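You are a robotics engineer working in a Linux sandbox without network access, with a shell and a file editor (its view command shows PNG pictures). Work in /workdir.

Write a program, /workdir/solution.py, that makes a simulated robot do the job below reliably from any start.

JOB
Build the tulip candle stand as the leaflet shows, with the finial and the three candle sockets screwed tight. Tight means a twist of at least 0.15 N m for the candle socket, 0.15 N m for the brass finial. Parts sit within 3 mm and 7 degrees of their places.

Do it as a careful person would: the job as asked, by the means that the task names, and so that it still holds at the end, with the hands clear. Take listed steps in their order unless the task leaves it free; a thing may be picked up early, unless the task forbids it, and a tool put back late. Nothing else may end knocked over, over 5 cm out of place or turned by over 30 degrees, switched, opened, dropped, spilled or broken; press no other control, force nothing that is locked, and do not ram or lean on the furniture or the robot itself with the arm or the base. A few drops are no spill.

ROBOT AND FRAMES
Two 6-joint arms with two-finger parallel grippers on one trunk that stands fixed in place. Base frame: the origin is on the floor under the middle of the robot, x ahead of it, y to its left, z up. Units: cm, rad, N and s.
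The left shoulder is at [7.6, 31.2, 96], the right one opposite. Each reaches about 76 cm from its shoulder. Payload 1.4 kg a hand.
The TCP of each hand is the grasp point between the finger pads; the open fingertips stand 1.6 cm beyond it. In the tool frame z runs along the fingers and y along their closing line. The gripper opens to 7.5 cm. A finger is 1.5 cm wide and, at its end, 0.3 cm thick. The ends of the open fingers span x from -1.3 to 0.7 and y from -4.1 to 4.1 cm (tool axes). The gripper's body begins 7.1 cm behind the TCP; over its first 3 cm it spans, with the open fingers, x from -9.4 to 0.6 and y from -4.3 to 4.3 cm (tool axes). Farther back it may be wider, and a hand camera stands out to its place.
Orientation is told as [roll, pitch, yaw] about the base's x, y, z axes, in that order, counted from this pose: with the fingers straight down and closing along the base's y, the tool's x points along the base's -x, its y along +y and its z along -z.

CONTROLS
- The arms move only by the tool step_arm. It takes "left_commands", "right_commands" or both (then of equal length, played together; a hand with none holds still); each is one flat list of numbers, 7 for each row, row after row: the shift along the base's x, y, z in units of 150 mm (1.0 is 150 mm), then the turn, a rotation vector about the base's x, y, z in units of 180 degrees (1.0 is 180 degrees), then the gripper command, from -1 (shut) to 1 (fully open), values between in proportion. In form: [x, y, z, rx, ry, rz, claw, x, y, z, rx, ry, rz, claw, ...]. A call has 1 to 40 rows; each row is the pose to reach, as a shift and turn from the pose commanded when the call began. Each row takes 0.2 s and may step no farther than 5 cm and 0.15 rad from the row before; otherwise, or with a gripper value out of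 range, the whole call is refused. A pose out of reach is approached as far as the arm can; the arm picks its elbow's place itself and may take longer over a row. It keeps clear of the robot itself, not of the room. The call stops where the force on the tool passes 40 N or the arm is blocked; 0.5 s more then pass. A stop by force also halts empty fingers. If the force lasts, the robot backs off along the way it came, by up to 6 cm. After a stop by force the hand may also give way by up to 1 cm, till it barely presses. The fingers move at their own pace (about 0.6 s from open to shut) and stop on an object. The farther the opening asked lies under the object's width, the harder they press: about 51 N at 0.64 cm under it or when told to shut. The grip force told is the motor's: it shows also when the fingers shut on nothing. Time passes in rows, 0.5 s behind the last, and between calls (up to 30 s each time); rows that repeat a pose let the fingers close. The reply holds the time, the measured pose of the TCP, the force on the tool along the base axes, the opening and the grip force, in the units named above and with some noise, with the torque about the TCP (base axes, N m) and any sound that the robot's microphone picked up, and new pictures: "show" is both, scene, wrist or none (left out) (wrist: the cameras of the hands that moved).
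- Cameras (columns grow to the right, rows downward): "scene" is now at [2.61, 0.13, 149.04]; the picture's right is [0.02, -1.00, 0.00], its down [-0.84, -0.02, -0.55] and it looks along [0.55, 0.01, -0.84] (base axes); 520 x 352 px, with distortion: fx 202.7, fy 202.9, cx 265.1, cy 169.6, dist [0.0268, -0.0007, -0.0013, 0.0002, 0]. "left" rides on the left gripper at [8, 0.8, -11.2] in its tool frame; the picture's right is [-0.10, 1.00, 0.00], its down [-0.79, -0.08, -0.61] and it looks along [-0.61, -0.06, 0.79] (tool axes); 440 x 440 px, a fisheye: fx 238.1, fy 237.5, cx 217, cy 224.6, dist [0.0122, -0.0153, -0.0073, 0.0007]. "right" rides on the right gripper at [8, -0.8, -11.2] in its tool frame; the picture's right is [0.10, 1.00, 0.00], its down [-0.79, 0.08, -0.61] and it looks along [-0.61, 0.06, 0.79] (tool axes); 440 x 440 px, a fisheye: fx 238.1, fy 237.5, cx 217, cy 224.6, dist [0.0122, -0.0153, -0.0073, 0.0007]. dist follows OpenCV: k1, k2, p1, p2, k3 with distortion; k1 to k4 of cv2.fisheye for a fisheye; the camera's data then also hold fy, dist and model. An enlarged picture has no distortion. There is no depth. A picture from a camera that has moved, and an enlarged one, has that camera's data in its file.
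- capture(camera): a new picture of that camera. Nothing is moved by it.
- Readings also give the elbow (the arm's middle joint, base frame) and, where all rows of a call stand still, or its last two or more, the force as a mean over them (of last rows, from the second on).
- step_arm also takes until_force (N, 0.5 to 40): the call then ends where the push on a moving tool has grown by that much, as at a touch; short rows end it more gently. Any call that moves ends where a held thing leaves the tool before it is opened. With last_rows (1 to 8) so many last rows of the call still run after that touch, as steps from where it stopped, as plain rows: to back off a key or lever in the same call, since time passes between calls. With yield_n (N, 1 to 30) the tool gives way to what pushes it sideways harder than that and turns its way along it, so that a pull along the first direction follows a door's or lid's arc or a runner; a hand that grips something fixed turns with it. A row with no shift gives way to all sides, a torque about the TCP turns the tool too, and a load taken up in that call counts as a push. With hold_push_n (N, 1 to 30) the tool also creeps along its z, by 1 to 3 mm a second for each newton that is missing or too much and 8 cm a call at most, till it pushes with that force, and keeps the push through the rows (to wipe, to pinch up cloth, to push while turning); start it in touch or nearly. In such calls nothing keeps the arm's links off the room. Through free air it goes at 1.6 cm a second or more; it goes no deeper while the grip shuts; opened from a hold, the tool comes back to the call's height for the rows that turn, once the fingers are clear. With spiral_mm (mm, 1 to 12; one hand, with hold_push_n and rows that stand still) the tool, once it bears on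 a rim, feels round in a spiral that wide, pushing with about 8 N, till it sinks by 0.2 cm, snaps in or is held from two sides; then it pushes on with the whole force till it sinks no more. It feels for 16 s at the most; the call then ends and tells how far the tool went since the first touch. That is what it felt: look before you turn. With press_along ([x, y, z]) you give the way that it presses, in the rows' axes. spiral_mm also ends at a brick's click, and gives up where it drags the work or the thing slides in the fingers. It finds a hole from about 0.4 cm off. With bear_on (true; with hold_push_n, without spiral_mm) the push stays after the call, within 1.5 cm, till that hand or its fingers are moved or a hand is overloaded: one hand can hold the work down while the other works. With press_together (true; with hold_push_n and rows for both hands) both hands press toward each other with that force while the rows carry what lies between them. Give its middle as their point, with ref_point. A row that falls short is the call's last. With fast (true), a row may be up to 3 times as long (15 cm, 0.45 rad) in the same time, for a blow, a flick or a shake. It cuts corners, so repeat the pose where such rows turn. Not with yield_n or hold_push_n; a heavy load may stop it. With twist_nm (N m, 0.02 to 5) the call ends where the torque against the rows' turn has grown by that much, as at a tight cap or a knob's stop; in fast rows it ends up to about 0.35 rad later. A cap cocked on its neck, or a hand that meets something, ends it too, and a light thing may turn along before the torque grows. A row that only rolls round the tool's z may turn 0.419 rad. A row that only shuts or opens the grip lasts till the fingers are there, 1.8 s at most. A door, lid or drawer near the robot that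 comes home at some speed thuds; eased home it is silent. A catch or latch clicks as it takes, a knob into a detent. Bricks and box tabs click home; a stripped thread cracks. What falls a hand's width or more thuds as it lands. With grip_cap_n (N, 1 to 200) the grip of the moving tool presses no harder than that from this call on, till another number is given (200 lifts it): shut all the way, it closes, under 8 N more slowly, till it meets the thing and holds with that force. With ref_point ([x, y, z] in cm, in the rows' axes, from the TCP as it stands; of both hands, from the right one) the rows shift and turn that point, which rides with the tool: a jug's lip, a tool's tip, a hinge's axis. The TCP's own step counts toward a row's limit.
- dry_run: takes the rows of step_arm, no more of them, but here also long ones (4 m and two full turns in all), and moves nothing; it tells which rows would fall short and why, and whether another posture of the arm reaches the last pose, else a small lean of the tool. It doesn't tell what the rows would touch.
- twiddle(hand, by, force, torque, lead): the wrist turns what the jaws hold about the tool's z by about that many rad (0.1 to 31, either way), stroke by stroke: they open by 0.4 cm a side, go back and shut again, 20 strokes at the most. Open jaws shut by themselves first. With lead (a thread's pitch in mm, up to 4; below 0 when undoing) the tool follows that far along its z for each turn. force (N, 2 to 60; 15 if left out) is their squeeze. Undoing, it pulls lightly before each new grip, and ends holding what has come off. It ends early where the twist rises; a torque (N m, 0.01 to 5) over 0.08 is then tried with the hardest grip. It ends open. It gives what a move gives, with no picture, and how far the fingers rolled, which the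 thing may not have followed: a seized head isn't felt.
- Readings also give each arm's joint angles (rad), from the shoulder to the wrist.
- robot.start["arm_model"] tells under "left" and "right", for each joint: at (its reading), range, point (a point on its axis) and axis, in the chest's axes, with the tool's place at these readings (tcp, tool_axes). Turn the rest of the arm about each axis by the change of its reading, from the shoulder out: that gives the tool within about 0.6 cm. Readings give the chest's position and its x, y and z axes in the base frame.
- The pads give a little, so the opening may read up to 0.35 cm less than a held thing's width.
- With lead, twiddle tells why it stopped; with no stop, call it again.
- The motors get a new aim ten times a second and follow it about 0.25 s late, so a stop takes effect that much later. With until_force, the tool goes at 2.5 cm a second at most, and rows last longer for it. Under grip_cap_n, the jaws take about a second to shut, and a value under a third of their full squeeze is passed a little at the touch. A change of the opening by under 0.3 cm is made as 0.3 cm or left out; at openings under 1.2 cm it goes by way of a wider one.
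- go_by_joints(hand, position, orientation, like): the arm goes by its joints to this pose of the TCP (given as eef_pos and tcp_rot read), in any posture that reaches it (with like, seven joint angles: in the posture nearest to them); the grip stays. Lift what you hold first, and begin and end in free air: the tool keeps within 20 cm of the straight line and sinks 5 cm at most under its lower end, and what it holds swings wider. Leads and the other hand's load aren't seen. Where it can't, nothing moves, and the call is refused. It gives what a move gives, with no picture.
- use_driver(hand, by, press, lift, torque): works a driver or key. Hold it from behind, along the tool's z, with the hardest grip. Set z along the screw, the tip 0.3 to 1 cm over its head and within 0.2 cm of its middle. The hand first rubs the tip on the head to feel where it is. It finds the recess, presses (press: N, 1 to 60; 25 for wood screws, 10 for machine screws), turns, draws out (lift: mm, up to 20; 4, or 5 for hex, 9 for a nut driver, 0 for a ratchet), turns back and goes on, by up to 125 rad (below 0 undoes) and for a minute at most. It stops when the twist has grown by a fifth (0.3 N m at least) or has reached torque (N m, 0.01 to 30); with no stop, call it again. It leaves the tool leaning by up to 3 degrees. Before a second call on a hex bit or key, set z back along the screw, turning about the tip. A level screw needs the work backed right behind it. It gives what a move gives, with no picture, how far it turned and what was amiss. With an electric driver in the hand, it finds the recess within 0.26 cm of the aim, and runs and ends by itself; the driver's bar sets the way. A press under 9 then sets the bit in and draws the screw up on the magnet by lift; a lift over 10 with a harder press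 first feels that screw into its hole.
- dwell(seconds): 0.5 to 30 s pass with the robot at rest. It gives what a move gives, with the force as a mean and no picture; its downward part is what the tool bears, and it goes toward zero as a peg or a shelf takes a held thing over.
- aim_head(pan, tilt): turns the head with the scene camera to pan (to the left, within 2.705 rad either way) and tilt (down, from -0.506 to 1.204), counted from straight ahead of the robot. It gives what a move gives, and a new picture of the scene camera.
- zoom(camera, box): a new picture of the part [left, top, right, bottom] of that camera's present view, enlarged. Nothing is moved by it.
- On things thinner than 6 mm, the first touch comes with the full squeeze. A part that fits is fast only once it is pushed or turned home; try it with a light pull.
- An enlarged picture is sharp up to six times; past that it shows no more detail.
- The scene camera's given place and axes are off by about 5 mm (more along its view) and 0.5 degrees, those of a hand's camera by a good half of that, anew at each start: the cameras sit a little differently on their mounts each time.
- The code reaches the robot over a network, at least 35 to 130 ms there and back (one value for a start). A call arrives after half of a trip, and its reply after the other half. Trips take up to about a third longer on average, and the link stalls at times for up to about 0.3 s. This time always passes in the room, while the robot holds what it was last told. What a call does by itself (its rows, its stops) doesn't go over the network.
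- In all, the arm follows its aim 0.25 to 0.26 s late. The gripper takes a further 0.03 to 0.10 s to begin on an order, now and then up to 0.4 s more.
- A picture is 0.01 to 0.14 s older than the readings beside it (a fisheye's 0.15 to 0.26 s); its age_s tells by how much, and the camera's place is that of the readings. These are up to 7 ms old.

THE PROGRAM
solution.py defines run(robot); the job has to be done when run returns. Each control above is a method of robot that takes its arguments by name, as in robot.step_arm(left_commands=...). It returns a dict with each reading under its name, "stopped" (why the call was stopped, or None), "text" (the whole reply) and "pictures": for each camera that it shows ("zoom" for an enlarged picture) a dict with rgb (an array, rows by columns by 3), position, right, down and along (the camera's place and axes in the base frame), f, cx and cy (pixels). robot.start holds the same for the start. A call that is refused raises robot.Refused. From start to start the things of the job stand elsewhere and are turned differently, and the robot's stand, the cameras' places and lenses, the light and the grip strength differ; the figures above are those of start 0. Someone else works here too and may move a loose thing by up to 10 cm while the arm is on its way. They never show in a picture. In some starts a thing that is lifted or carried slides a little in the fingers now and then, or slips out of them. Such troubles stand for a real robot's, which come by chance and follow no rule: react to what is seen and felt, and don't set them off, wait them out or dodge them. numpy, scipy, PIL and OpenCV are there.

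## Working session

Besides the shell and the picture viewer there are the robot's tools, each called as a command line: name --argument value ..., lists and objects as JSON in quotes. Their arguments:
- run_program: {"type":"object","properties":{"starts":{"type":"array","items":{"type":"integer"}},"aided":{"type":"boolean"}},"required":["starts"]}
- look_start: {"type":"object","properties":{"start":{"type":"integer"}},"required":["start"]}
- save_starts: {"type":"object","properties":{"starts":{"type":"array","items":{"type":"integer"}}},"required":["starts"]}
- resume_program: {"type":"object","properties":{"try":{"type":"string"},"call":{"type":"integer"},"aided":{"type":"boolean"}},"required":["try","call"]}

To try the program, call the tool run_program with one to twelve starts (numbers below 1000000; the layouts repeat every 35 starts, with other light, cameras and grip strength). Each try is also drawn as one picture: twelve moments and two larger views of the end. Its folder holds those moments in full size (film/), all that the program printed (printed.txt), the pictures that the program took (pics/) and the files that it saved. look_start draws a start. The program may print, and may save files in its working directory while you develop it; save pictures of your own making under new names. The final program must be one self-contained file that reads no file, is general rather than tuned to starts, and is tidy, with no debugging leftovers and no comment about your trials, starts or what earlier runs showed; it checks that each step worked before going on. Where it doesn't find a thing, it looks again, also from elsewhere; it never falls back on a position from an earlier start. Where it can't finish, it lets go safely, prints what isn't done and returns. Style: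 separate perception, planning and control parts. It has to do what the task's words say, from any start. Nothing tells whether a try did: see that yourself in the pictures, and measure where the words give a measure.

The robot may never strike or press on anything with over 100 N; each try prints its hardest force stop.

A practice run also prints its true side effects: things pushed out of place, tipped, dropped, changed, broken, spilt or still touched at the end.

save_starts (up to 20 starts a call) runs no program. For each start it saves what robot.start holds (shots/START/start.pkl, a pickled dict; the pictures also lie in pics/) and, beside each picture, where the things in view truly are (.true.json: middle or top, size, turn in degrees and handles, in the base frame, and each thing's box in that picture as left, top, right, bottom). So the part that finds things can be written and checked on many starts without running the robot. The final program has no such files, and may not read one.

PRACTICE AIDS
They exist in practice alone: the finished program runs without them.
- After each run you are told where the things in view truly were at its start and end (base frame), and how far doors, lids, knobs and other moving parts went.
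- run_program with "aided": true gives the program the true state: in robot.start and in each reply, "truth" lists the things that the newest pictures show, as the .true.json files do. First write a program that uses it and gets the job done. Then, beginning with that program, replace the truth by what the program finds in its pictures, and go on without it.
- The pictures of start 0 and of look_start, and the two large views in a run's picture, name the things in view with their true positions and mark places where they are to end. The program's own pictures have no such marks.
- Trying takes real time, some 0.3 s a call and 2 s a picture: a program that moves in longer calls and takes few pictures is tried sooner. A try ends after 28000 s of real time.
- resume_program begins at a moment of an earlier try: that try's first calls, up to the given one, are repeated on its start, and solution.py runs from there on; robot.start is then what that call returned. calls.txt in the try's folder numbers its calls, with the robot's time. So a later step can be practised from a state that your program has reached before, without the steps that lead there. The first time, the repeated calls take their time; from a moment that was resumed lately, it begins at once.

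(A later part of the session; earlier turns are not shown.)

```bash
cd /workdir && cat src/50_arm.py src/60_plan.py
```

```text
# =====================================================================================
# Control: the arms
# =====================================================================================

FINGERS_DOWN = np.diag([-1.0, 1.0, -1.0])


def pointing(azimuth, tilt):
    """Tool axes with the closing line level and the fingers tilted from straight down toward an azimuth."""
    return rot(Z * azimuth) @ rot(-Y * tilt) @ FINGERS_DOWN


def eased(count):
    t = np.arange(1, count + 1) / count
    return t * t * (3 - 2 * t)


def line(start, goal, stride=1.5):
    """Tool poses, one a row, along a straight way that begins and ends gently."""
    twist = difference(goal, start)
    count = math.ceil(1.5 * max(np.linalg.norm(twist[:3]) / stride, np.linalg.norm(twist[3:]) / 0.08) + 0.5)
    return [nudged(start, share * twist) for share in eased(count)]


class Trouble(Exception):
    """A step did not go as it should."""


class Chain:
    """The six joints of an arm."""

    USED = [0, 1, 3, 4, 5, 6]
    STRAIGHTEST_ELBOW = 0.45

    def __init__(self, model, chest):
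        self.rest = np.array(model['at'], float)[self.USED]
        self.limits = np.array(model['range'], float)[self.USED]
        self.limits[2, 0] = self.STRAIGHTEST_ELBOW
        self.points = apply(chest, np.array(model['point'])[self.USED])
        self.axes = unit(np.array(model['axis'])[self.USED] @ chest[:3, :3].T)
        self.tool = chest @ pose(model['tcp'], square_up(np.array(model['tool_axes'], float).T))
        self.base = self.points[0]

    def forward(self, joints):
        """The tool's pose, its slope by the joints, and a point on each joint's axis."""
        turn, shift = np.eye(3), np.zeros(3)
        axes, points = np.zeros((2, 6, 3))
        for i, angle in enumerate(joints - self.rest):
            axes[i], points[i] = turn @ self.axes[i], turn @ self.points[i] + shift
            turn = turn @ rot(self.axes[i] * angle)
            shift = points[i] - turn @ self.points[i]
        tool = pose(shift, turn) @ self.tool
        return tool, np.vstack([np.cross(axes, tool[:3, 3] - points).T, axes.T]), points

    def inverse(self, goal, joints=None):
        """Joint angles that put the tool at the goal, or None."""
        if joints is None:
            bearing = azimuth_of(goal[:3, 3] - self.base)
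            turn = wrap(azimuth_of(goal[:3, 1]) - math.pi / 2 - bearing)
            mirror = -np.sign(self.axes[0, 2])
            joints = np.array([-mirror * bearing, 0.4, 1.6, 0.6, math.pi / 2, 0.8 * mirror * turn])
        for _ in range(25):
            tool, slope, _ = self.forward(joints)
            error = difference(goal, tool)
            if np.abs(error[:3]).max() < 2e-3 and np.abs(error[3:]).max() < 1e-4:
                return wrap(joints)
            step = np.linalg.lstsq(slope, error, rcond=1e-6)[0]
            joints = joints + step * min(1.0, 0.5 / np.abs(step).max())
            joints[2] = max(joints[2], 0.33)
        return None

    def room(self, joints):
        """How far the joint nearest to a limit is from it."""
        if joints is None:
            return -1.0
        return float(min(np.min(joints - self.limits[:, 0]), np.min(self.limits[:, 1] - joints)))


class Play:
    """Learns by how much each joint stays behind its aim: a bias, and friction against the way it goes."""

    def __init__(self):
        self.value = np.c_[np.zeros(6), [0.0045, 0.0105, 0.0095, 0.0095, 0.0075, 0.007]]
        self.cov = np.tile(np.diag([0.004, 0.002]) ** 2, (6, 1, 1))

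    def lag(self, way):
        return self.value[:, 0] + way * self.value[:, 1]

    def drift(self, amount):
        self.cov[:, 0, 0] += amount ** 2
        self.cov[:, 1, 1] += (0.15 * amount) ** 2

    def learn(self, way, lag, moved):
        for i in np.flatnonzero(moved):
            row = np.array([1, way[i]])
            gain = self.cov[i] @ row / (row @ self.cov[i] @ row + 0.0013 ** 2)
            self.value[i] += gain * np.clip(lag[i] - row @ self.value[i], -0.02, 0.02)
            self.cov[i] -= np.outer(gain, row @ self.cov[i])


class Arm:
    """One arm. As a frame it is the tool where it truly is: the joints' readings plus estimated offsets."""

    OFFSETS = np.array([0.016, 0.016, 0.016, 0.032, 0.032, 0.032])
    BACKLASH = np.array([0.0022, 0.0008, 0.0003, 0.0003, 0.0006, 0.0008])
    STIFFNESS = np.array([80.0, 80.0, 80.0, 10.0, 10.0, 10.0])

    def __init__(self, robot, side, estimate):
        self.robot, self.side, self.estimate = robot, side, estimate
        self.sign = 1 if side == 'left' else -1
        start = robot.start
        self.chain = Chain(start['arm_model'][side], pose(start['chest position'], square_up(np.array(start['chest axes']).T)))
        self.block = estimate.add(self.OFFSETS)
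        self.play = Play()
        self.way, self.lash = np.zeros(6), np.zeros(6)
        self.joints, self.cached, self.shapes = None, (None, None), {}
        self.read(start)
        self.aim = self.joints
        self.opening, self.squeeze = FULL_OPENING, None
        self.held, self.load = None, 0.0
        self.lens = start['pictures'][side]
        self.camera = Frame(self, inv(self.reading) @ camera_pose(self.lens), spread(0.28, 0.35))

    def read(self, reply):
        """Takes in the readings of a reply."""
        side = self.side
        joints = np.array(reply[side + '_joint angles'], float)[Chain.USED]
        if self.joints is not None:
            travel = np.abs(joints - self.joints)
            self.lash = np.clip(self.lash + (joints - self.joints) / 0.003, -1, 1)
            wander = 0.0004 * np.minimum(travel / 0.01, 1) + 0.002 * np.sqrt(travel) * (1, 1, 1, 2, 2, 2)
            self.estimate.loosen(self.block, np.hypot(wander, 0.00015))
        self.joints = joints
        self.reading = pose(reply[side + '_eef_pos'], Rotation.from_euler('xyz', reply[side + '_tcp_rot']).as_matrix() @ FINGERS_DOWN)
        self.trim = inv(self.chain.forward(joints)[0]) @ self.reading
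        self.force = np.array(reply.get(side + '_mean force', reply[side + '_force']), float)
        self.torque = np.array(reply[side + '_wrist_torque'], float)
        self.width = reply[side + '_grip_width']
        self.cached = (None, None)

    @property
    def offsets(self):
        return self.estimate.mean[self.block]

    def posture(self):
        if self.cached[0] is not self.estimate.mean:
            self.cached = self.estimate.mean, self.chain.forward(self.joints + self.offsets - self.BACKLASH * self.lash)
        return self.cached[1]

    @property
    def at(self):
        return self.posture()[0] @ self.trim

    def slope(self):
        rows = np.zeros((6, len(self.estimate.mean)))
        rows[:, self.block] = self.posture()[1]
        return rows

    @property
    def shape(self):
        width = round(self.width, 2)
        if width not in self.shapes:
            self.shapes = {width: gripper_shape(width)}
        return self.shapes[width]

    def solve(self, goal, near=None):
        """The joint readings at which the tool truly is at the goal, or None."""
        joints = self.chain.inverse(goal @ inv(self.trim), None if near is None else near + self.offsets)
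        return None if joints is None else joints - self.offsets

    def tool_at(self, joints):
        return self.chain.forward(joints + self.offsets)[0] @ self.trim

    def give(self, joints, force, torque=(0, 0, 0)):
        """By how much the aims must lead the joints for the tool to exert a force and a torque."""
        return self.chain.forward(joints)[1].T @ np.r_[np.asarray(force) / 100, torque] / self.STIFFNESS

    def track(self, path):
        """The joint readings along a path of tool poses."""
        joints, track = self.joints, []
        for goal in path:
            joints = self.solve(goal, joints)
            if self.chain.room(joints) < 0.025:
                raise Trouble('the %s arm does not reach' % self.side)
            track.append(joints)
        return track

    def aims_for(self, track):
        """Aims that make the joints follow a track in spite of friction, backlash and load."""
        reached, way, aims = self.joints - self.BACKLASH * self.lash, self.way.copy(), []
        aim = self.aim - self.give(self.joints, Z * self.load)
        for joints in track:
            moves = np.abs(joints - reached) > np.where(np.sign(joints - reached) == way, 0.0003, 0.0008)
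            way = np.where(moves, np.sign(joints - reached), way)
            reached = np.where(moves, joints, reached)
            aim = np.where(moves, joints + self.BACKLASH * way + self.play.lag(way), aim)
            aims.append(aim + self.give(joints, Z * self.load))
        return aims, way

    def send(self, aims, openings=None, **options):
        """Plays joint aims as rows of step_arm; tells why it was stopped, if it was."""
        openings = [self.opening] * len(aims) if openings is None else openings
        rows, last = [], self.aim
        for aim, opening in zip(aims, openings):
            step = difference(self.chain.forward(aim)[0], self.chain.forward(last)[0])
            parts = math.ceil(max(np.linalg.norm(step[:3]) / 4.6, np.linalg.norm(step[3:]) / 0.14, 0.5))
            rows += [(last + (aim - last) * (k + 1) / parts, opening) for k in range(parts)]
            last = aim
        for first in range(0, len(rows), 40):
            origin, commands = self.chain.forward(self.aim)[0], []
            for aim, opening in rows[first:first + 40]:
                step = difference(self.chain.forward(aim)[0], origin)
                commands += [*(step[:3] / 15), *(step[3:] / math.pi), 2 * opening / FULL_OPENING - 1]
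            reply = self.robot.step_arm(**{self.side + '_commands': [float(c) for c in commands]}, **options)
            self.read(reply)
            self.aim, self.opening = aim, opening
            if reply['stopped']:
                self.aim = self.joints
                return reply['stopped']
        return None

    def follow(self, track, free=True, **options):
        """Moves along a track of joint readings; in free air, learns from where the joints come to rest."""
        before = self.joints
        aims, way = self.aims_for(track)
        stopped = self.send(aims + aims[-1:], **options)
        if stopped:
            raise Trouble('the %s arm was stopped: %s' % (self.side, stopped))
        self.way = way
        self.play.drift(0.0006 + 0.005 * min(1.0, np.abs(self.joints - before).max()))
        if free:
            moved = np.ptp(np.vstack([before, *track]), axis=0) > 0.004
            self.play.learn(way, self.aim - self.joints - self.give(self.joints, Z * self.load), moved)

    def move(self, goal, stride=1.5, **options):
        self.follow(self.track(line(self.at, goal, stride)), **options)

    def grip(self, opening, squeeze=None):
        """Opens or shuts the fingers where the hand is."""
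        options = {} if squeeze in (None, self.squeeze) else {'grip_cap_n': squeeze}
        self.squeeze = squeeze or self.squeeze
        opening = min(opening, FULL_OPENING)
        return self.send([self.aim] * 2, [opening] * 2, **options)

    def park_at(self, goal):
        """Goes to a pose in free air by the robot's own joint motion, which also tells the aim exactly."""
        joints = self.chain.inverse(goal)
        angles = Rotation.from_matrix(goal[:3, :3] @ FINGERS_DOWN).as_euler('xyz')
        self.read(self.robot.go_by_joints(hand=self.side, position=[float(v) for v in goal[:3, 3]],
                                          orientation=[float(v) for v in angles],
                                          like=[float(v) for v in np.insert(joints, 2, 0)]))
        self.aim, self.way = joints, np.sign(joints - self.joints)

# =====================================================================================
# Planning: grasps, viewpoints and ways through free air
# =====================================================================================

def grasp(kind, at, azimuth, tilt):
    """The tool's pose that grips a part standing at a pose."""
    axes = turn_between(Z, at[:3, 2]) @ pointing(azimuth, tilt)
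    ahead = np.cross(axes[:, 1], at[:3, 2])
    tip = apply(at, (kind.grip_at, 0, kind.tip_height)) - (0.56 * math.cos(tilt) - 0.4 * math.sin(tilt)) * ahead
    return pose(tip - axes @ FINGER_TIP, axes)


def hand_balls(opening):
    """Balls (x, y, z, radius) in the tool's axes that stand for the fingers, the gripper, the camera and the wrist."""
    balls = []
    for side in (1, -1):
        sections = (FINGER_SECTIONS + (0, opening / 2, 0)) * (1, side, 1)
        for near, far in zip(sections[:-1], sections[1:]):
            for share in (0, 0.33, 0.67):
                corners = near + share * (far - near)
                balls += [(*point, 0.05) for point in (*corners, (corners[0] + corners[1]) / 2, (corners[2] + corners[3]) / 2)]
    balls += [(x, y, -9, 2.2) for x in (-7.6, -4.4, -1.2) for y in (-4, 0, 4)]
    balls += [(-4.4, 0, z, 3.4) for z in (-13, -17, -21, -25)]
    balls += [(8.5, 0, -12, 2.3), (5, 0, -12.5, 1.3), (2, 0, -12.5, 1.3)]
    return np.array(balls)


def part_balls(kind):
    """Balls in the part's axes that stand for its underside and flanks."""
    return np.array([(x + radius * math.cos(a), y + radius * math.sin(a), z, 0.05) for x, y, radius, low, high in kind.bulk
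                     for a in np.arange(8) * math.pi / 4 for z in (low, high)])


def placed(balls, at):
    return np.c_[apply(at, balls[:, :3]), balls[:, 3]]


def arm_balls(arm, joints):
    """Balls that stand for a whole arm in a posture."""
    tool, _, points = arm.chain.forward(joints + arm.offsets)
    forearm = [(*(points[2] + share * (points[3] - points[2])), 4.5) for share in np.linspace(0, 1, 5)]
    return np.vstack([placed(hand_balls(arm.opening), tool), forearm])


class Obstacles:
    """Parts as upright cylinders, and other things as balls."""

    def __init__(self, bodies, balls=None, floor=-np.inf):
        rows = [np.c_[apply(at, np.c_[kind.bulk[:, :2], kind.bulk[:, 3:].mean(axis=1)]), kind.bulk[:, 2],
                      (kind.bulk[:, 4] - kind.bulk[:, 3]) / 2] for kind, at in bodies]
        self.cylinders = np.vstack(rows) if rows else np.array([[0, 0, -1e3, 0, 0]])
        self.balls, self.floor = balls, floor

    def clearance(self, balls):
        offset = balls[:, None, :3] - self.cylinders[:, :3]
        out = np.hypot(offset[..., 0], offset[..., 1]) - self.cylinders[:, 3]
        up = np.abs(offset[..., 2]) - self.cylinders[:, 4]
        gaps = np.hypot(np.maximum(out, 0), np.maximum(up, 0)) + np.minimum(np.maximum(out, up), 0)
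        least = np.min(np.minimum(gaps.min(axis=1), balls[:, 2] - self.floor) - balls[:, 3])
        if self.balls is not None:
            apart = np.linalg.norm(balls[:, None, :3] - self.balls[:, :3], axis=2) - balls[:, 3:] - self.balls[:, 3]
            least = min(least, apart.min() - 1.5)
        return float(least)


class Planner:
    """Chooses poses and ways from what the eyes know."""

    def __init__(self, eyes, arms):
        self.eyes, self.arms = eyes, arms

    def other(self, arm):
        return self.arms[1] if arm is self.arms[0] else self.arms[0]

    def obstacles(self, without=(), arm=None, floor=-np.inf):
        """The parts but those named and, for an arm, the other arm."""
        bodies = [(part.kind, part.at) for part in self.eyes.parts if part not in without]
        other = None if arm is None else self.other(arm)
        return Obstacles(bodies, other and arm_balls(other, other.joints), self.eyes.table.at[2, 3] + floor)

    def route(self, arm, goal):
        """A track of joint readings from where the arm is up, across and down to a goal."""
        start, end = arm.at, arm.solve(goal)
        if arm.chain.room(end) < 0.03:
            raise Trouble('the %s arm does not reach' % arm.side)
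        balls = hand_balls(max(arm.opening, arm.width))
        if arm.held:
            balls = np.vstack([balls, placed(part_balls(arm.held.kind), arm.held.local)])
        room = self.obstacles([arm.held], arm, floor=1.5)
        floor = min(start[2, 3], goal[2, 3])
        best = None
        for back in (0, 5, 10, 15):
            for height in floor + np.array([0, 2, 4, 6, 8, 10, 12, 15, 18, 21, 24, 27]):
                vias = [self.raised(arm, at, height, back) for at in (start, goal)]
                first, last = arm.solve(vias[0], arm.joints), arm.solve(vias[1], end)
                if min(arm.chain.room(first), arm.chain.room(last)) < 0.05:
                    break
                across = [arm.tool_at(first + share * (last - first)) for share in np.linspace(0, 1, 14)]
                gap = min(room.clearance(placed(balls, at)) for at in across)
                for at, via in zip((start, goal), vias):
                    there = room.clearance(placed(balls, at))
                    for share in (0.25, 0.5, 0.75):
                        on_way = room.clearance(placed(balls, between(at, via, share)))
                        gap = min(gap, on_way if on_way < min(there, 2.0) - 0.3 else np.inf)
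                if best is None or gap > best[0] + 0.2:
                    best = gap, vias, first, last
                if gap >= 2.5:
                    break
            if best and best[0] >= 2.5:
                break
        if best is None or best[0] < 0.6:
            raise Trouble('the %s arm has no free way' % arm.side)
        _, vias, first, last = best
        track = arm.track(line(start, vias[0], 2.5)) if np.abs(difference(vias[0], start)).max() > 0.1 else []
        way = np.linalg.norm(vias[1][:3, 3] - vias[0][:3, 3])
        count = math.ceil(1.5 * max(way / 3.5, np.abs(last - first).max() / 0.12) + 0.5)
        track += [first + share * (last - first) for share in eased(count)]
        if np.abs(difference(vias[1], goal)).max() > 0.1:
            track += [arm.solve(at, last) for at in line(vias[1], goal, 2.0)]
        return track

    @staticmethod
    def raised(arm, at, height, back):
        """The pose lifted to a height and, where that is far up, drawn back toward the arm's base."""
        lift = max(0.0, height - at[2, 3])
        return shifted(at, lift * Z - back * unit((at[:3, 3] - arm.chain.base) * (1, 1, 0)))

    @staticmethod
    def bearing(arm, point):
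        return azimuth_of(point - arm.chain.base)

    def ease(self, arm, poses, opening, room):
        """How comfortable a set of tool poses is: 1 at best, under 0 when out of reach or in the way of something."""
        balls, joints, worst = hand_balls(opening), None, 1.0
        for at in poses:
            joints = arm.solve(at, joints)
            worst = min(worst, (arm.chain.room(joints) - 0.08) / 0.3)
            if worst < 0:
                return worst
            worst = min(worst, (room.clearance(placed(balls, at)) - 0.1) / 1.0)
        return worst

    def watching(self, arm, point, away_from):
        """A pose from which an idle arm's camera sees a point from the side, across the line of the working camera."""
        room, options = self.obstacles(arm=arm, floor=2.0), []
        sight = point - away_from
        for turn in np.arange(-60, 61, 15) * DEG:
            azimuth = self.bearing(arm, point) + turn
            for distance, rise, tilt in ((24, 4, 45), (24, 8, 40), (28, 4, 45), (28, 10, 40), (32, 12, 40)):
                axes = pointing(azimuth, tilt * DEG)
                eye = point - distance * heading(azimuth) + rise * Z
                at = pose(eye - axes @ arm.camera.nominal[:3, 3], axes)
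                joints = arm.solve(at)
                if arm.chain.room(joints) < 0.15:
                    continue
                gap = room.clearance(arm_balls(arm, joints))
                across = abs(math.sin(azimuth - azimuth_of(sight)))
                options.append((min(gap, 3.5) + 3 * across - 0.08 * distance - 0.05 * rise - 0.2 * abs(turn), gap, at))
        options = [option for option in options if option[1] > 2.0]
        return max(options, key=lambda option: option[0])[2] if options else None
```

```bash
cd /workdir && cat dev.py x1.py mk.sh mont.py; ls runs runs/008_start0 runs/008_start5; cat runs/008_start5/printed.txt | head -50
```

```text
# ---------------------------------------------------------------- development hooks
import pickle, time, os, traceback, sys
from PIL import Image
np.set_printoptions(precision=2, suppress=True, linewidth=200)
MM = np.array([10, 10, 10, 1 / DEG, 1 / DEG, 1 / DEG])
REC = []; SHOT = [0]; TAG = ['']
class Recorder:
    def __init__(s, robot):
        s.r = robot; s.start = robot.start; s.Refused = robot.Refused; s.n = 0; s.last = robot.start; s.truth = {}
        s.f = open('rec.pkl', 'wb'); pickle.dump(('start', {}, robot.start), s.f)
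    def __getattr__(s, name):
        def call(**kw):
            r = getattr(s.r, name)(**kw); s.n += 1; s.last = r
            pickle.dump((name, kw, r), s.f); s.f.flush()
            if r.get('stopped'): print('   [call %d stopped: %s]' % (s.n, r['stopped']))
            return r
        return call
def overlay(fit, pic, scale=1.0):
    im = cv2.resize(pic.rgb, None, fx=scale, fy=scale, interpolation=cv2.INTER_CUBIC)
    for b in fit.bodies:
        s = fit.sighting(pic, b, 300)
        col = (0, 255, 255) if isinstance(b, Arm) else (255, 0, 255) if isinstance(b.parent, Arm) else (0, 255, 0)
        for u in s.pixels:
            cv2.circle(im, tuple(int(round(16 * x)) for x in (u + 0.5) * scale - 0.5), 14, col, -1, cv2.LINE_AA, 4)
    return im[::-1, ::-1] if pic.camera.at[2, 1] > 0 else im
def name_of(b): return b.side if isinstance(b, Arm) else b.kind.name.split()[-1] if hasattr(b, 'kind') else 'holder'
_run = Fit.run
def run_logged(fit, *a, **k):
    t0 = time.time(); cam = fit.pictures[0].camera
    before = [b.seen_from(cam)[0] if not isinstance(b, Arm) else inv(cam.at) @ b.at for b in fit.bodies]
    out = _run(fit, *a, **k); SHOT[0] += 1; t1 = time.time()
    text = []
    for b, p in zip(fit.bodies, before):
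        sups = [(lambda s: '%.2f/%d' % (s.support(), len(s)))(fit.sighting(pic, b)) for pic in fit.pictures]
        if any(not x.endswith('/0') for x in sups):
            text.append('%s %s d%.1f' % (name_of(b), ','.join(sups), 10 * np.linalg.norm((inv(cam.at) @ b.at)[:3, 3] - p[:3, 3])))
    print('  #%d %s (%.1fs): %s' % (SHOT[0], TAG[0], t1 - t0, '; '.join(text)))
    ims = [np.ascontiguousarray(overlay(fit, p)) for p in fit.pictures]
    h = max(i.shape[0] for i in ims)
    im = np.hstack([np.pad(i, ((0, h - i.shape[0]), (0, 0), (0, 0))) for i in ims])
    cv2.putText(im, '%d %s' % (SHOT[0], TAG[0]), (4, 18), 0, 0.6, (255, 255, 0), 2)
    Image.fromarray(im).save('f%03d.jpg' % SHOT[0], quality=88)
    return out
Fit.run = run_logged
def things(reply):
    t = reply.get('truth', [])
    return t
def truth_parts(robot, eyes):
    T = things(robot.start); out = {}
    def add(kind, xy, z, yaw):
        p = Part(kind, eyes.table, upright((xy[0], xy[1], z), yaw), spread(0.3, 0.2, 0.03, 1.5)); eyes.parts.append(p); out.setdefault(kind, []).append(p); return p
    for t in sorted(T, key=lambda t: t['centre'][0]):
        n, c, yaw = t['name'], np.array(t['centre']), t['yaw'] * DEG
        if 'foot' in n: add(FOOT, c, 0, yaw + math.pi / 2)
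        elif 'branch' in n: add(BRANCH, c - 3.46 * heading(yaw), 0.6, yaw)
        else:
            kind = {'pan': PAN, 'candle': CANDLE, 'glass': GLASS, 'disc': DISC, 'socket': SOCKET, 'finial': FINIAL}.get(n.split()[-1])
            if kind: add(kind, c, 0.6, 0)
    if FINIAL not in out:
        c = out[CANDLE]; add(FINIAL, out[DISC][0].at[:3, 3] - (c[1].at[:3, 3] - c[0].at[:3, 3]), 0.6, 0)
    if len(out[SOCKET]) == 2: add(SOCKET, 2 * out[SOCKET][1].at[:3, 3] - out[SOCKET][0].at[:3, 3], 0.6, 0)
    return out
def run(robot):
    robot = Recorder(robot); print(os.path.exists('/workdir/NOTES.md'), os.cpu_count())
    est = Estimate(); L, R = arms = [Arm(robot, s, est) for s in ('left', 'right')]
    eyes = Eyes(robot, est, arms); plan = Planner(eyes, arms); P = truth_parts(robot, eyes); foot = P[FOOT][0]
    def go(arm, goal):
        arm.follow(plan.route(arm, goal)); print('  go', difference(arm.at, goal) * MM)
    def fine(arm, goal, stride=0.5, **k):
        arm.move(goal, stride, **k); print('  mv', difference(arm.at, goal) * MM, 'f', arm.force, 'lag', (arm.aim - arm.joints) * 1e3)
    def tr(name):
        r = robot.capture(camera='scene'); print('  truth', [(t['centre'], t['yaw'], t['tilt']) for t in things(r) if name in t['name']])
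    for arm in arms: arm.park_at(pose((25, 42 * arm.sign, 99), pointing(0.3 * arm.sign, 25 * DEG)))
    F = foot.at[:3, 3]
    for arm in (R, L):
        b = plan.bearing(arm, F)
        for turn, back, z, w in ((30, 7, 94, 7.5), (-30, 7, 94, 3.0)):
            az = b + turn * DEG * arm.sign; arm.opening = w
            go(arm, pose(np.r_[(F - back * heading(az))[:2], z], pointing(az, 35 * DEG))); TAG[0] = 'calib'
            if w > 7: eyes.fit([eyes.whole(arm)], [arm, foot])
            eyes.fit([eyes.zoom(arm, (foot.at[:3, 3] + 12 * Z + arm.at[:3, 3]) / 2, 7)], [arm, foot])
            print('  off', arm.offsets * 1e3, 'mount', est.mean[arm.camera.block] * MM)
        if arm is R: arm.opening = 7.5; go(arm, pose((25, 42 * arm.sign, 99), pointing(0.3 * arm.sign, 25 * DEG)))
    # carry the foot
    yaw = azimuth_of(foot.at[:3, 0]); b = plan.bearing(L, F)
    az = b + wrap(yaw - b, THIRD / 2); L.opening = 3.2
    g = lambda: grasp(FOOT, foot.at, az, 35 * DEG)
    go(L, shifted(g(), 3 * Z)); TAG[0] = 'foot'
    eyes.fit([eyes.zoom(L, foot.at[:3, 3] + 13 * Z, 6)], [L, foot])
    fine(L, g()); eyes.fit([eyes.zoom(L, foot.at[:3, 3] + 13 * Z, 5)], [L, foot]); print('  err', difference(L.at, g()) * MM)
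    L.grip(0, 200); print('  width', L.width); start = L.at
    for load in (3, 6, 9, 10, 11, 12, 13, 14, 15, 16, 17, 18):
        aims = [L.solve(start, L.joints) + L.give(L.joints, Z * load)] * 3; L.send(aims)
        print('  load', load, difference(L.at, start) * MM, 'f', L.force, 'T', L.torque, 'w', L.width)
        if L.at[2, 3] > start[2, 3] + 0.7: break
    L.load = load - 2; L.way = np.array([0, -1, -1, -1, 0, 0.]); tr('foot')
    foot.attach(L, spread(0.1, 1)); L.held = foot
    fine(L, shifted(start, 1.2 * Z), free=False); fine(L, shifted(start, 1.2 * Z), free=False); tr('foot')
    site = np.array([P[CANDLE][0].at[0, 3] + 3, (P[DISC][0].at[1, 3] + P[SOCKET][0].at[1, 3]) / 2, 74])
    want = upright(site, yaw + wrap(-20 * DEG - yaw, THIRD))
    goal = want @ inv(upright(F, yaw)) @ start
    fine(L, shifted(goal, 1.2 * Z), 0.6, free=False); tr('foot')
    fine(L, goal, 0.3, free=False)
    for load in np.linspace(L.load, 0, 4)[1:]:
        L.send([L.solve(goal, L.joints) + L.give(L.joints, Z * load)] * 3); print('  load', load, difference(L.at, goal) * MM, 'f', L.force)
    L.load = 0; L.held = None; at = foot.at
    foot.put(eyes.table, upright((at[0, 3], at[1, 3], 0), azimuth_of(at[:3, 0])), spread(0.4, 0.02, 0.01, 3))
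    L.grip(3.5); fine(L, shifted(L.at, 4 * Z), 1); TAG[0] = 'set'
    eyes.fit([eyes.zoom(L, foot.at[:3, 3] + 10 * Z, 8)], [L, foot]); tr('foot'); print('  foot', foot.at[:3, 3], azimuth_of(foot.at[:3, 0]) / DEG)
    # branches
    free = [0, 1, 2]; tilt = 30 * DEG
    for br in P[BRANCH]:
        best = None
        for k in free:
            seat = foot.at @ upright((0, 0, 0), k * THIRD) @ pose((POCKET_RADIUS, 0, PLATE_TOP))
            for rel in np.arange(-180, 180, 10) * DEG:
                a0, a1 = azimuth_of(br.at[:3, 0]) + rel, azimuth_of(seat[:3, 0]) + rel
                t0, t1 = wrap(a0 - plan.bearing(L, br.middle)), wrap(a1 - plan.bearing(L, apply(seat, (6.6, 0, 0))))
                if max(abs(t0), abs(t1)) > 110 * DEG: continue
                g0, g1 = grasp(BRANCH, br.at, a0, tilt), grasp(BRANCH, seat, a1, tilt)
                e = min(plan.ease(L, [g0, shifted(g0, 4 * Z)], 3.2, plan.obstacles([br])), plan.ease(L, [g1, shifted(g1, 5 * Z)], 3.2, plan.obstacles([br])))
                score = e + 0.3 * max(abs(t0), abs(t1))* (1 if br is not P[BRANCH][2] else 0) * 0 - 0.2 * (t0 ** 2 + t1 ** 2)
                if best is None or score > best[0]: best = score, e, k, rel, t0 / DEG, t1 / DEG
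        print('BRANCH', best); _, e, k, rel = best[:4]; free.remove(k)
        if e < 0: continue
        local = upright((0, 0, 0), k * THIRD) @ pose((POCKET_RADIUS, 0, PLATE_TOP))
        g = lambda: grasp(BRANCH, br.at, azimuth_of(br.at[:3, 0]) + rel, tilt); L.opening = 3.2
        go(L, shifted(g(), 3.5 * Z)); TAG[0] = 'pick'
        eyes.fit([eyes.zoom(L, br.middle + Z, 6)], [L, br])
        fine(L, g()); eyes.fit([eyes.zoom(L, br.middle, 5)], [L, br]); print('  err', difference(L.at, g()) * MM)
        L.grip(0, 200); print('  width', L.width); br.attach(L, spread(0.1, 1.5)); L.held = br; L.load = 0.7
        fine(L, shifted(L.at, 3 * Z), 0.4); TAG[0] = 'held'
        eyes.fit([eyes.zoom(L, br.middle, 5)], [L, br]); print('  in hand', est.mean[br.block] * MM, 'w', L.width)
        goal = lambda h: shifted(foot.at @ local, h * Z) @ inv(br.local)
        mouth = apply(foot.at @ local, (0, 0, 2))
        go(L, goal(4.0)); w = plan.watching(R, mouth, L.camera.at[:3, 3]); go(R, w)
        near = [foot] + [p for p in P[BRANCH] if p.parent is foot]
        def look(tag, r=4.5):
            TAG[0] = tag; m = apply(foot.at @ local, (1, 0, 2.5))
            eyes.fit([eyes.zoom(L, m, r), eyes.zoom(R, m, r)], near + [L, br])
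            rel_, _ = br.seen_from(foot); print('  rel', difference(inv(local) @ rel_, np.eye(4)) * MM, 'sd', br.doubt(foot) * MM)
        look('hover', 6); fine(L, goal(2.4), 0.3); look('near'); fine(L, goal(2.3), 0.3); look('near')
        for h in (1.4, 0.7, 0):
            fine(L, goal(h), 0.2, free=False); print('  T', L.torque)
        br.loosen(spread(0.05, 1)); look('in')
        br.attach(foot, spread(0.1, 2)); L.held = None; L.load = 0; L.grip(3.2); fine(L, shifted(L.at, 3 * Z), 1); look('left'); tr('branch')
    go(R, pose((25, -42, 99), pointing(-0.3, 25 * DEG))); go(L, pose((25, 42, 99), pointing(0.3, 25 * DEG)))
#!/bin/bash
# mk.sh extra files... : builds solution.py
cd /workdir; cat src/*.py "$@" > solution.py; python -m pyflakes solution.py 2>/dev/null | head; python -m py_compile solution.py
import sys
from PIL import Image
# usage: mont.py out cols scale [-r] files...   (-r: turn by 180)
out=sys.argv[1]; cols=int(sys.argv[2]); sc=float(sys.argv[3]); fs=sys.argv[4:]
rot=fs[0]=='-r'
if rot: fs=fs[1:]
ims=[Image.open(f).convert('RGB') for f in fs]
if rot: ims=[i.rotate(180) for i in ims]
ims=[i.resize((int(i.width*sc),int(i.height*sc)),Image.LANCZOS) for i in ims]
w=max(i.width for i in ims); h=max(i.height for i in ims)
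rows=(len(ims)+cols-1)//cols
M=Image.new('RGB',(w*cols,h*rows))
for k,i in enumerate(ims): M.paste(i,((k%cols)*w,(k//cols)*h))
M.save(out)
runs:
002_start0
003_start0
004_start0
005_start0
006_start0
006_start3
006_start5
007_start0
007_start12
007_start3
007_start5
008_start0
008_start5

runs/008_start0:
calls.txt
f001.jpg
f002.jpg
f003.jpg
f004.jpg
f005.jpg
f006.jpg
f007.jpg
f008.jpg
film
film.png
pics
printed.txt
rec.pkl
solution.py

runs/008_start5:
calls.txt
f001.jpg
f002.jpg
f003.jpg
f004.jpg
f005.jpg
f006.jpg
f007.jpg
f008.jpg
film
film.png
pics
printed.txt
rec.pkl
solution.py
True 2
  go [ 2.48  1.1   1.62  0.4  -0.53 -0.25]
  #1 calib (0.6s): right 0.72/176 d3.9; foot 0.46/593 d8.9
  #2 calib (0.1s): right 0.66/125 d0.2; foot 0.58/542 d0.4
  off [ -7.25  -3.17   8.87  -7.37 -22.66  40.47] mount [-2.66  1.03  2.38 -0.15 -0.1   0.05]
  go [-4.3  -1.15 -2.49 -0.33  0.84  0.35]
  #3 calib (0.4s): right 0.61/148 d0.2; foot 0.52/542 d0.8
  off [ -9.83  -5.08   9.64  -7.81 -25.7   39.75] mount [-2.84  0.85  2.42 -0.19 -0.01  0.  ]
  go [-0.47 -0.35  0.95 -0.18 -0.07 -0.23]
  go [ 2.07 -0.16  0.5  -0.25 -0.16 -0.15]
  #4 calib (0.5s): left 0.69/176 d3.3; foot 0.52/584 d12.0
  #5 calib (0.1s): left 0.64/128 d0.1; foot 0.64/537 d1.0
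  off [-15.99   3.99  -2.77  14.54 -16.96 -29.81] mount [ 2.63  1.66 -0.16 -0.    0.1   0.02]
  go [-2.08  0.24 -4.06  0.16  0.59  0.18]
  #6 calib (0.4s): left 0.60/149 d0.1; foot 0.66/553 d1.7
  off [-15.75   5.15  -5.28  20.89 -17.35 -23.92] mount [ 2.99  1.62  0.13  0.04 -0.08 -0.02]
  go [-0.06 -0.26  3.59  0.15 -0.03  0.24]
  #7 foot (0.4s): left 0.63/108 d0.0; foot 0.69/501 d1.2
  mv [-1.05  0.76 -0.12  0.06 -0.15 -0.26] f [-1.4  0.2  0.4] lag [-5.64 13.99  4.09 -8.23 -7.42 -5.37]
  #8 foot (0.3s): left 0.57/153 d0.0; foot 0.69/497 d1.8
  err [-2.21  0.41 -0.92  0.15  0.04 -0.49]
  width 1.64
  load 3 [ 0.38 -0.18  1.13 -0.12 -0.08  0.01] f [-0.14 -0.2  -1.12] T [ 0.05 -0.08  0.09] w 1.64
  load 6 [ 0.7  -0.47  1.82 -0.16 -0.2   0.01] f [-0.96  0.43 -4.52] T [ 0.01 -0.07  0.08] w 1.64
  load 9 [ 0.6  -1.    2.29 -0.2  -0.26 -0.07] f [-0.41  0.21 -7.55] T [ 0.05 -0.04  0.05] w 1.64
  load 10 [ 0.88 -0.85  2.68 -0.22 -0.39  0.01] f [ 0.46  0.17 -8.78] T [0.05 0.1  0.04] w 1.64
  load 11 [ 1.33 -0.61  2.78 -0.2  -0.41  0.14] f [ -0.94   0.38 -10.25] T [0.01 0.01 0.  ] w 1.64
  load 12 [ 1.53 -0.81  2.88 -0.2  -0.41  0.02] f [ -1.1    1.07 -12.08] T [-0.03 -0.01  0.01] w 1.64
  load 13 [ 1.4  -1.2   3.04 -0.19 -0.47  0.03] f [  0.66  -0.68 -11.47] T [0.04 0.12 0.07] w 1.64
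  load 14 [ 1.72 -1.09  3.14 -0.19 -0.47  0.05] f [  2.81  -1.36 -12.47] T [0.03 0.12 0.02] w 1.64
  load 15 [ 1.46 -1.46  3.57 -0.25 -0.55  0.03] f [ -0.68   0.11 -14.09] T [0.1  0.06 0.  ] w 1.64
   [call 28 stopped: stopped in row 3 (left hand): the arm was blocked; the commanded pose is now the measured one]
  load 16 [ 0.76 -0.59  0.92  0.03 -0.2   0.1 ] f [  0.75  -0.56 -14.59] T [0.05 0.22 0.09] w 1.64
   [call 29 stopped: stopped in row 5 (left hand): the arm was blocked; the commanded pose is now the measured one]
  load 17 [ 1.58 -0.62  1.98 -0.1  -0.28  0.07] f [ -1.03   0.61 -15.46] T [0.12 0.12 0.03] w 1.64
   [call 30 stopped: stopped in row 5 (left hand): the arm was blocked; the commanded pose is now the measured one]
  load 18 [ 3.49 -1.85  3.05 -0.4  -0.81  0.13] f [ -0.8    1.02 -15.73] T [0.04 0.22 0.03] w 1.64
  truth [([49.3, 2.3, 82.2], -69.0, 2)]
   [call 32 stopped: stopped in row 7 (left hand): the arm was blocked; the commanded pose is now the measured one]
Traceback (most recent call last):
  File "solution.py", line 1323, in run
    fine(L, shifted(start, 1.2 * Z), free=False); fine(L, shifted(start, 1.2 * Z), free=False); tr('foot')
    ~~~~^^^^^^^^^^^^^^^^^^^^^^^^^^^^^^^^^^^^^^^^
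  File "solution.py", line 1295, in fine
    arm.move(goal, stride, **k); print('  mv', difference(arm.at, goal) * MM, 'f', arm.force, 'lag', (arm.aim - arm.joints) * 1e3)
    ~~~~~~~~^^^^^^^^^^^^^^^^^^^
```

```bash
cd /workdir && python mont.py v/m.png 4 0.9 runs/008_start0/f00[1-8].jpg
```

```text
(no output)
```

View /workdir/v/m.png

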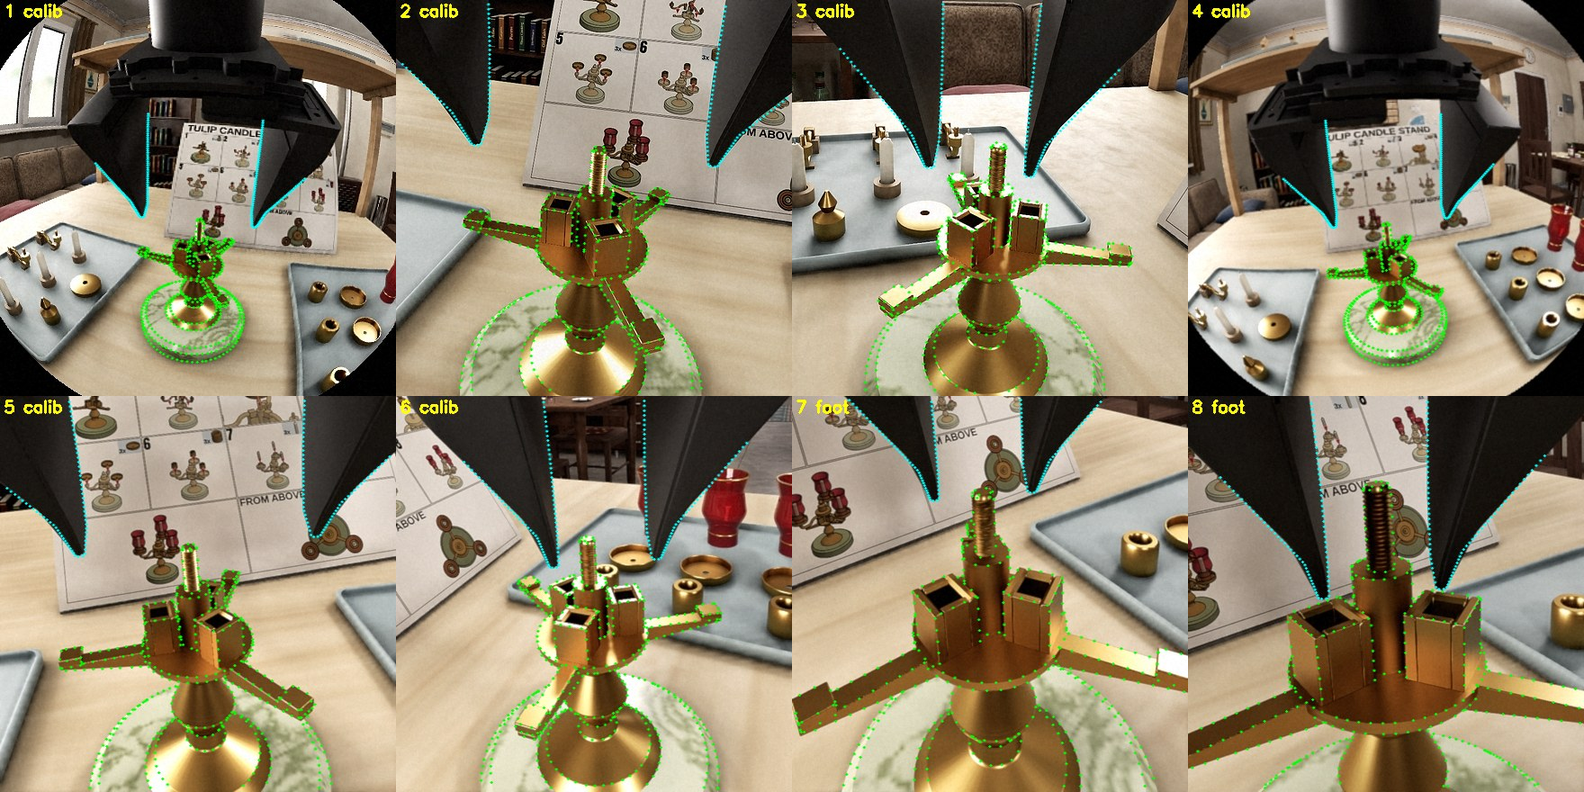

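View /workdir/start0/pics/000_scene.png

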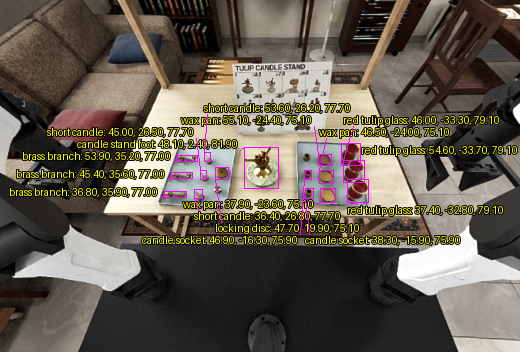

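```bash
cd /workdir && cat runs/008_start0/calls.txt | head -12; python - <<'E'
import pickle,glob,json,numpy as np
f=open('runs/008_start0/rec.pkl','rb'); R=[]
try:
    while 1: R.append(pickle.load(f))
except EOFError: pass
print(len(R)); print(R[20][0], list(R[20][2].keys())); print(R[20][2]['text'])
for n in range(20):
    T=json.load(open(glob.glob('shots/%d/pics/*scene*.true.json'%n)[0]))
    T=T if isinstance(T,list) else T['things']
    g=lambda s:[t['centre'][:2] for t in T if s in t['name']]
    ft=[t for t in T if 'foot' in t['name']][0]
    print(n, ft['centre'][:2], ft['yaw'], 'dL %.0f dR %.0f'%(np.hypot(ft['centre'][0]-6,ft['centre'][1]-30),np.hypot(ft['centre'][0]-6,ft['centre'][1]+30)), 'disc',g('disc'),'cand',sorted(g('short'))[:1],'pan',sorted(g('pan'))[:1])
E
```

```text
1 1.1 s go_by_joints
2 2.4 s go_by_joints
3 7.5 s step_arm
4 7.6 s capture
5 8.3 s zoom
6 12.7 s step_arm
7 12.8 s zoom
8 17.9 s step_arm
9 22.6 s step_arm
10 22.7 s capture
11 23.5 s zoom
12 27.8 s step_arm
33
step_arm ['stopped', 'text', 'clock', 'left_eef_pos', 'left_tcp_rot', 'left_force', 'left_mean force', 'left_wrist_torque', 'left_grip_width', 'left_finger_force', 'left_joint angles', 'left_elbow', 'right_eef_pos', 'right_tcp_rot', 'right_force', 'right_mean force', 'right_wrist_torque', 'right_grip_width', 'right_finger_force', 'right_joint angles', 'right_elbow', "left joints allow a turn about the tool's z of", 'chest position', 'chest axes', 'head pan, tilt', 'truth', 'pictures']
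clock: 40.0
left_eef_pos: [47.78, 2.8, 88.28]
left_tcp_rot: [-0.045, -0.606, -0.476]
left_force: [-1.1, 0.8, -6.1]
left_mean force: [-1.45, 0.86, -6.69]
left_wrist_torque: [-0.06, -0.05, 0.02]
left_grip_width: 1.65
left_finger_force: 50.8
left_joint angles: [0.574, 0.552, 0.0, 1.581, 0.403, 1.581, 0.079]
left_elbow: [19.29, 21.4, 118.51]
right_eef_pos: [24.86, -41.92, 99.03]
right_tcp_rot: [0.014, -0.441, -0.312]
right_force: [0.7, -0.9, 0.0]
right_mean force: [0.94, -0.57, 0.77]
right_wrist_torque: [-0.03, -0.02, 0.01]
right_grip_width: 7.49
right_finger_force: 0.0
right_joint angles: [-0.616, -0.421, 0.0, 2.128, 1.014, 1.429, -0.276]
right_elbow: [-1.21, -24.89, 120.1]
left joints allow a turn about the tool's z of: [2.094, -1.92]
chest position: [0.02, 0.01, 96.01]
chest axes: [[1.0, 0.0, -0.0001], [0.0, 1.0, 0.0], [0.0001, 0.0, 1.0]]
head pan, tilt: [0.019, 0.991]
0 [48.1, 2.4] -118.0 dL 50 dR 53 disc [[47.7, 19.9]] cand [[36.4, 26.8]] pan [[37.9, -23.6]]
1 [46.0, -9.5] -77.0 dL 56 dR 45 disc [[42.6, 13.5]] cand [[31.0, 20.0]] pan [[30.8, -36.4]]
2 [55.0, -0.5] -97.0 dL 58 dR 57 disc [[53.3, 16.2]] cand [[41.7, 22.5]] pan [[40.6, -26.4]]
3 [51.6, 6.4] -104.0 dL 51 dR 58 disc [[49.8, 24.4]] cand [[37.8, 30.1]] pan [[38.1, -22.5]]
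4 [53.3, 2.0] -114.0 dL 55 dR 57 disc [[48.7, 24.7]] cand [[37.1, 31.3]] pan [[36.4, -25.2]]
5 [48.7, 2.6] -69.0 dL 51 dR 54 disc [[50.8, 23.5]] cand [[38.3, 28.2]] pan [[36.7, -24.8]]
6 [52.5, 16.7] -70.0 dL 48 dR 66 disc [[52.7, 33.6]] cand [[41.5, 40.9]] pan [[40.9, -15.9]]
7 [41.4, -2.8] -90.0 dL 48 dR 45 disc [[39.0, 18.1]] cand [[26.9, 23.6]] pan [[26.8, -30.3]]
8 [52.0, 0.2] -63.0 dL 55 dR 55 disc [[54.9, 19.2]] cand [[43.3, 25.6]] pan [[41.5, -26.6]]
9 [49.0, 7.1] -70.0 dL 49 dR 57 disc [[49.1, 22.6]] cand [[37.7, 29.4]] pan [[37.1, -28.1]]
10 [55.7, 9.7] -66.0 dL 54 dR 64 disc [[53.3, 29.9]] cand [[41.8, 36.5]] pan [[40.6, -22.9]]
11 [46.8, -2.4] -121.0 dL 52 dR 49 disc [[43.5, 16.5]] cand [[32.4, 23.8]] pan [[32.5, -33.0]]
12 [49.2, 2.2] -69.0 dL 51 dR 54 disc [[48.6, 24.5]] cand [[37.5, 31.9]] pan [[36.7, -25.9]]
13 [53.3, 14.5] -74.0 dL 50 dR 65 disc [[54.3, 34.5]] cand [[42.3, 40.3]] pan [[41.1, -15.4]]
14 [53.7, 1.0] -78.0 dL 56 dR 57 disc [[50.3, 20.7]] cand [[38.3, 26.4]] pan [[36.7, -29.6]]
15 [53.3, 3.2] -61.0 dL 54 dR 58 disc [[49.4, 25.9]] cand [[37.5, 31.9]] pan [[37.3, -21.1]]
16 [52.8, 0.0] -71.0 dL 56 dR 56 disc [[48.1, 24.7]] cand [[36.3, 30.9]] pan [[37.3, -24.5]]
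17 [42.5, -1.5] -78.0 dL 48 dR 46 disc [[42.9, 19.7]] cand [[31.4, 26.4]] pan [[33.1, -30.1]]
18 [43.2, -5.3] -111.0 dL 51 dR 45 disc [[45.3, 19.9]] cand [[33.0, 25.0]] pan [[32.8, -31.3]]
19 [47.2, -4.4] -112.0 dL 54 dR 49 disc [[49.1, 15.3]] cand [[37.2, 21.2]] pan [[36.9, -32.8]]
```

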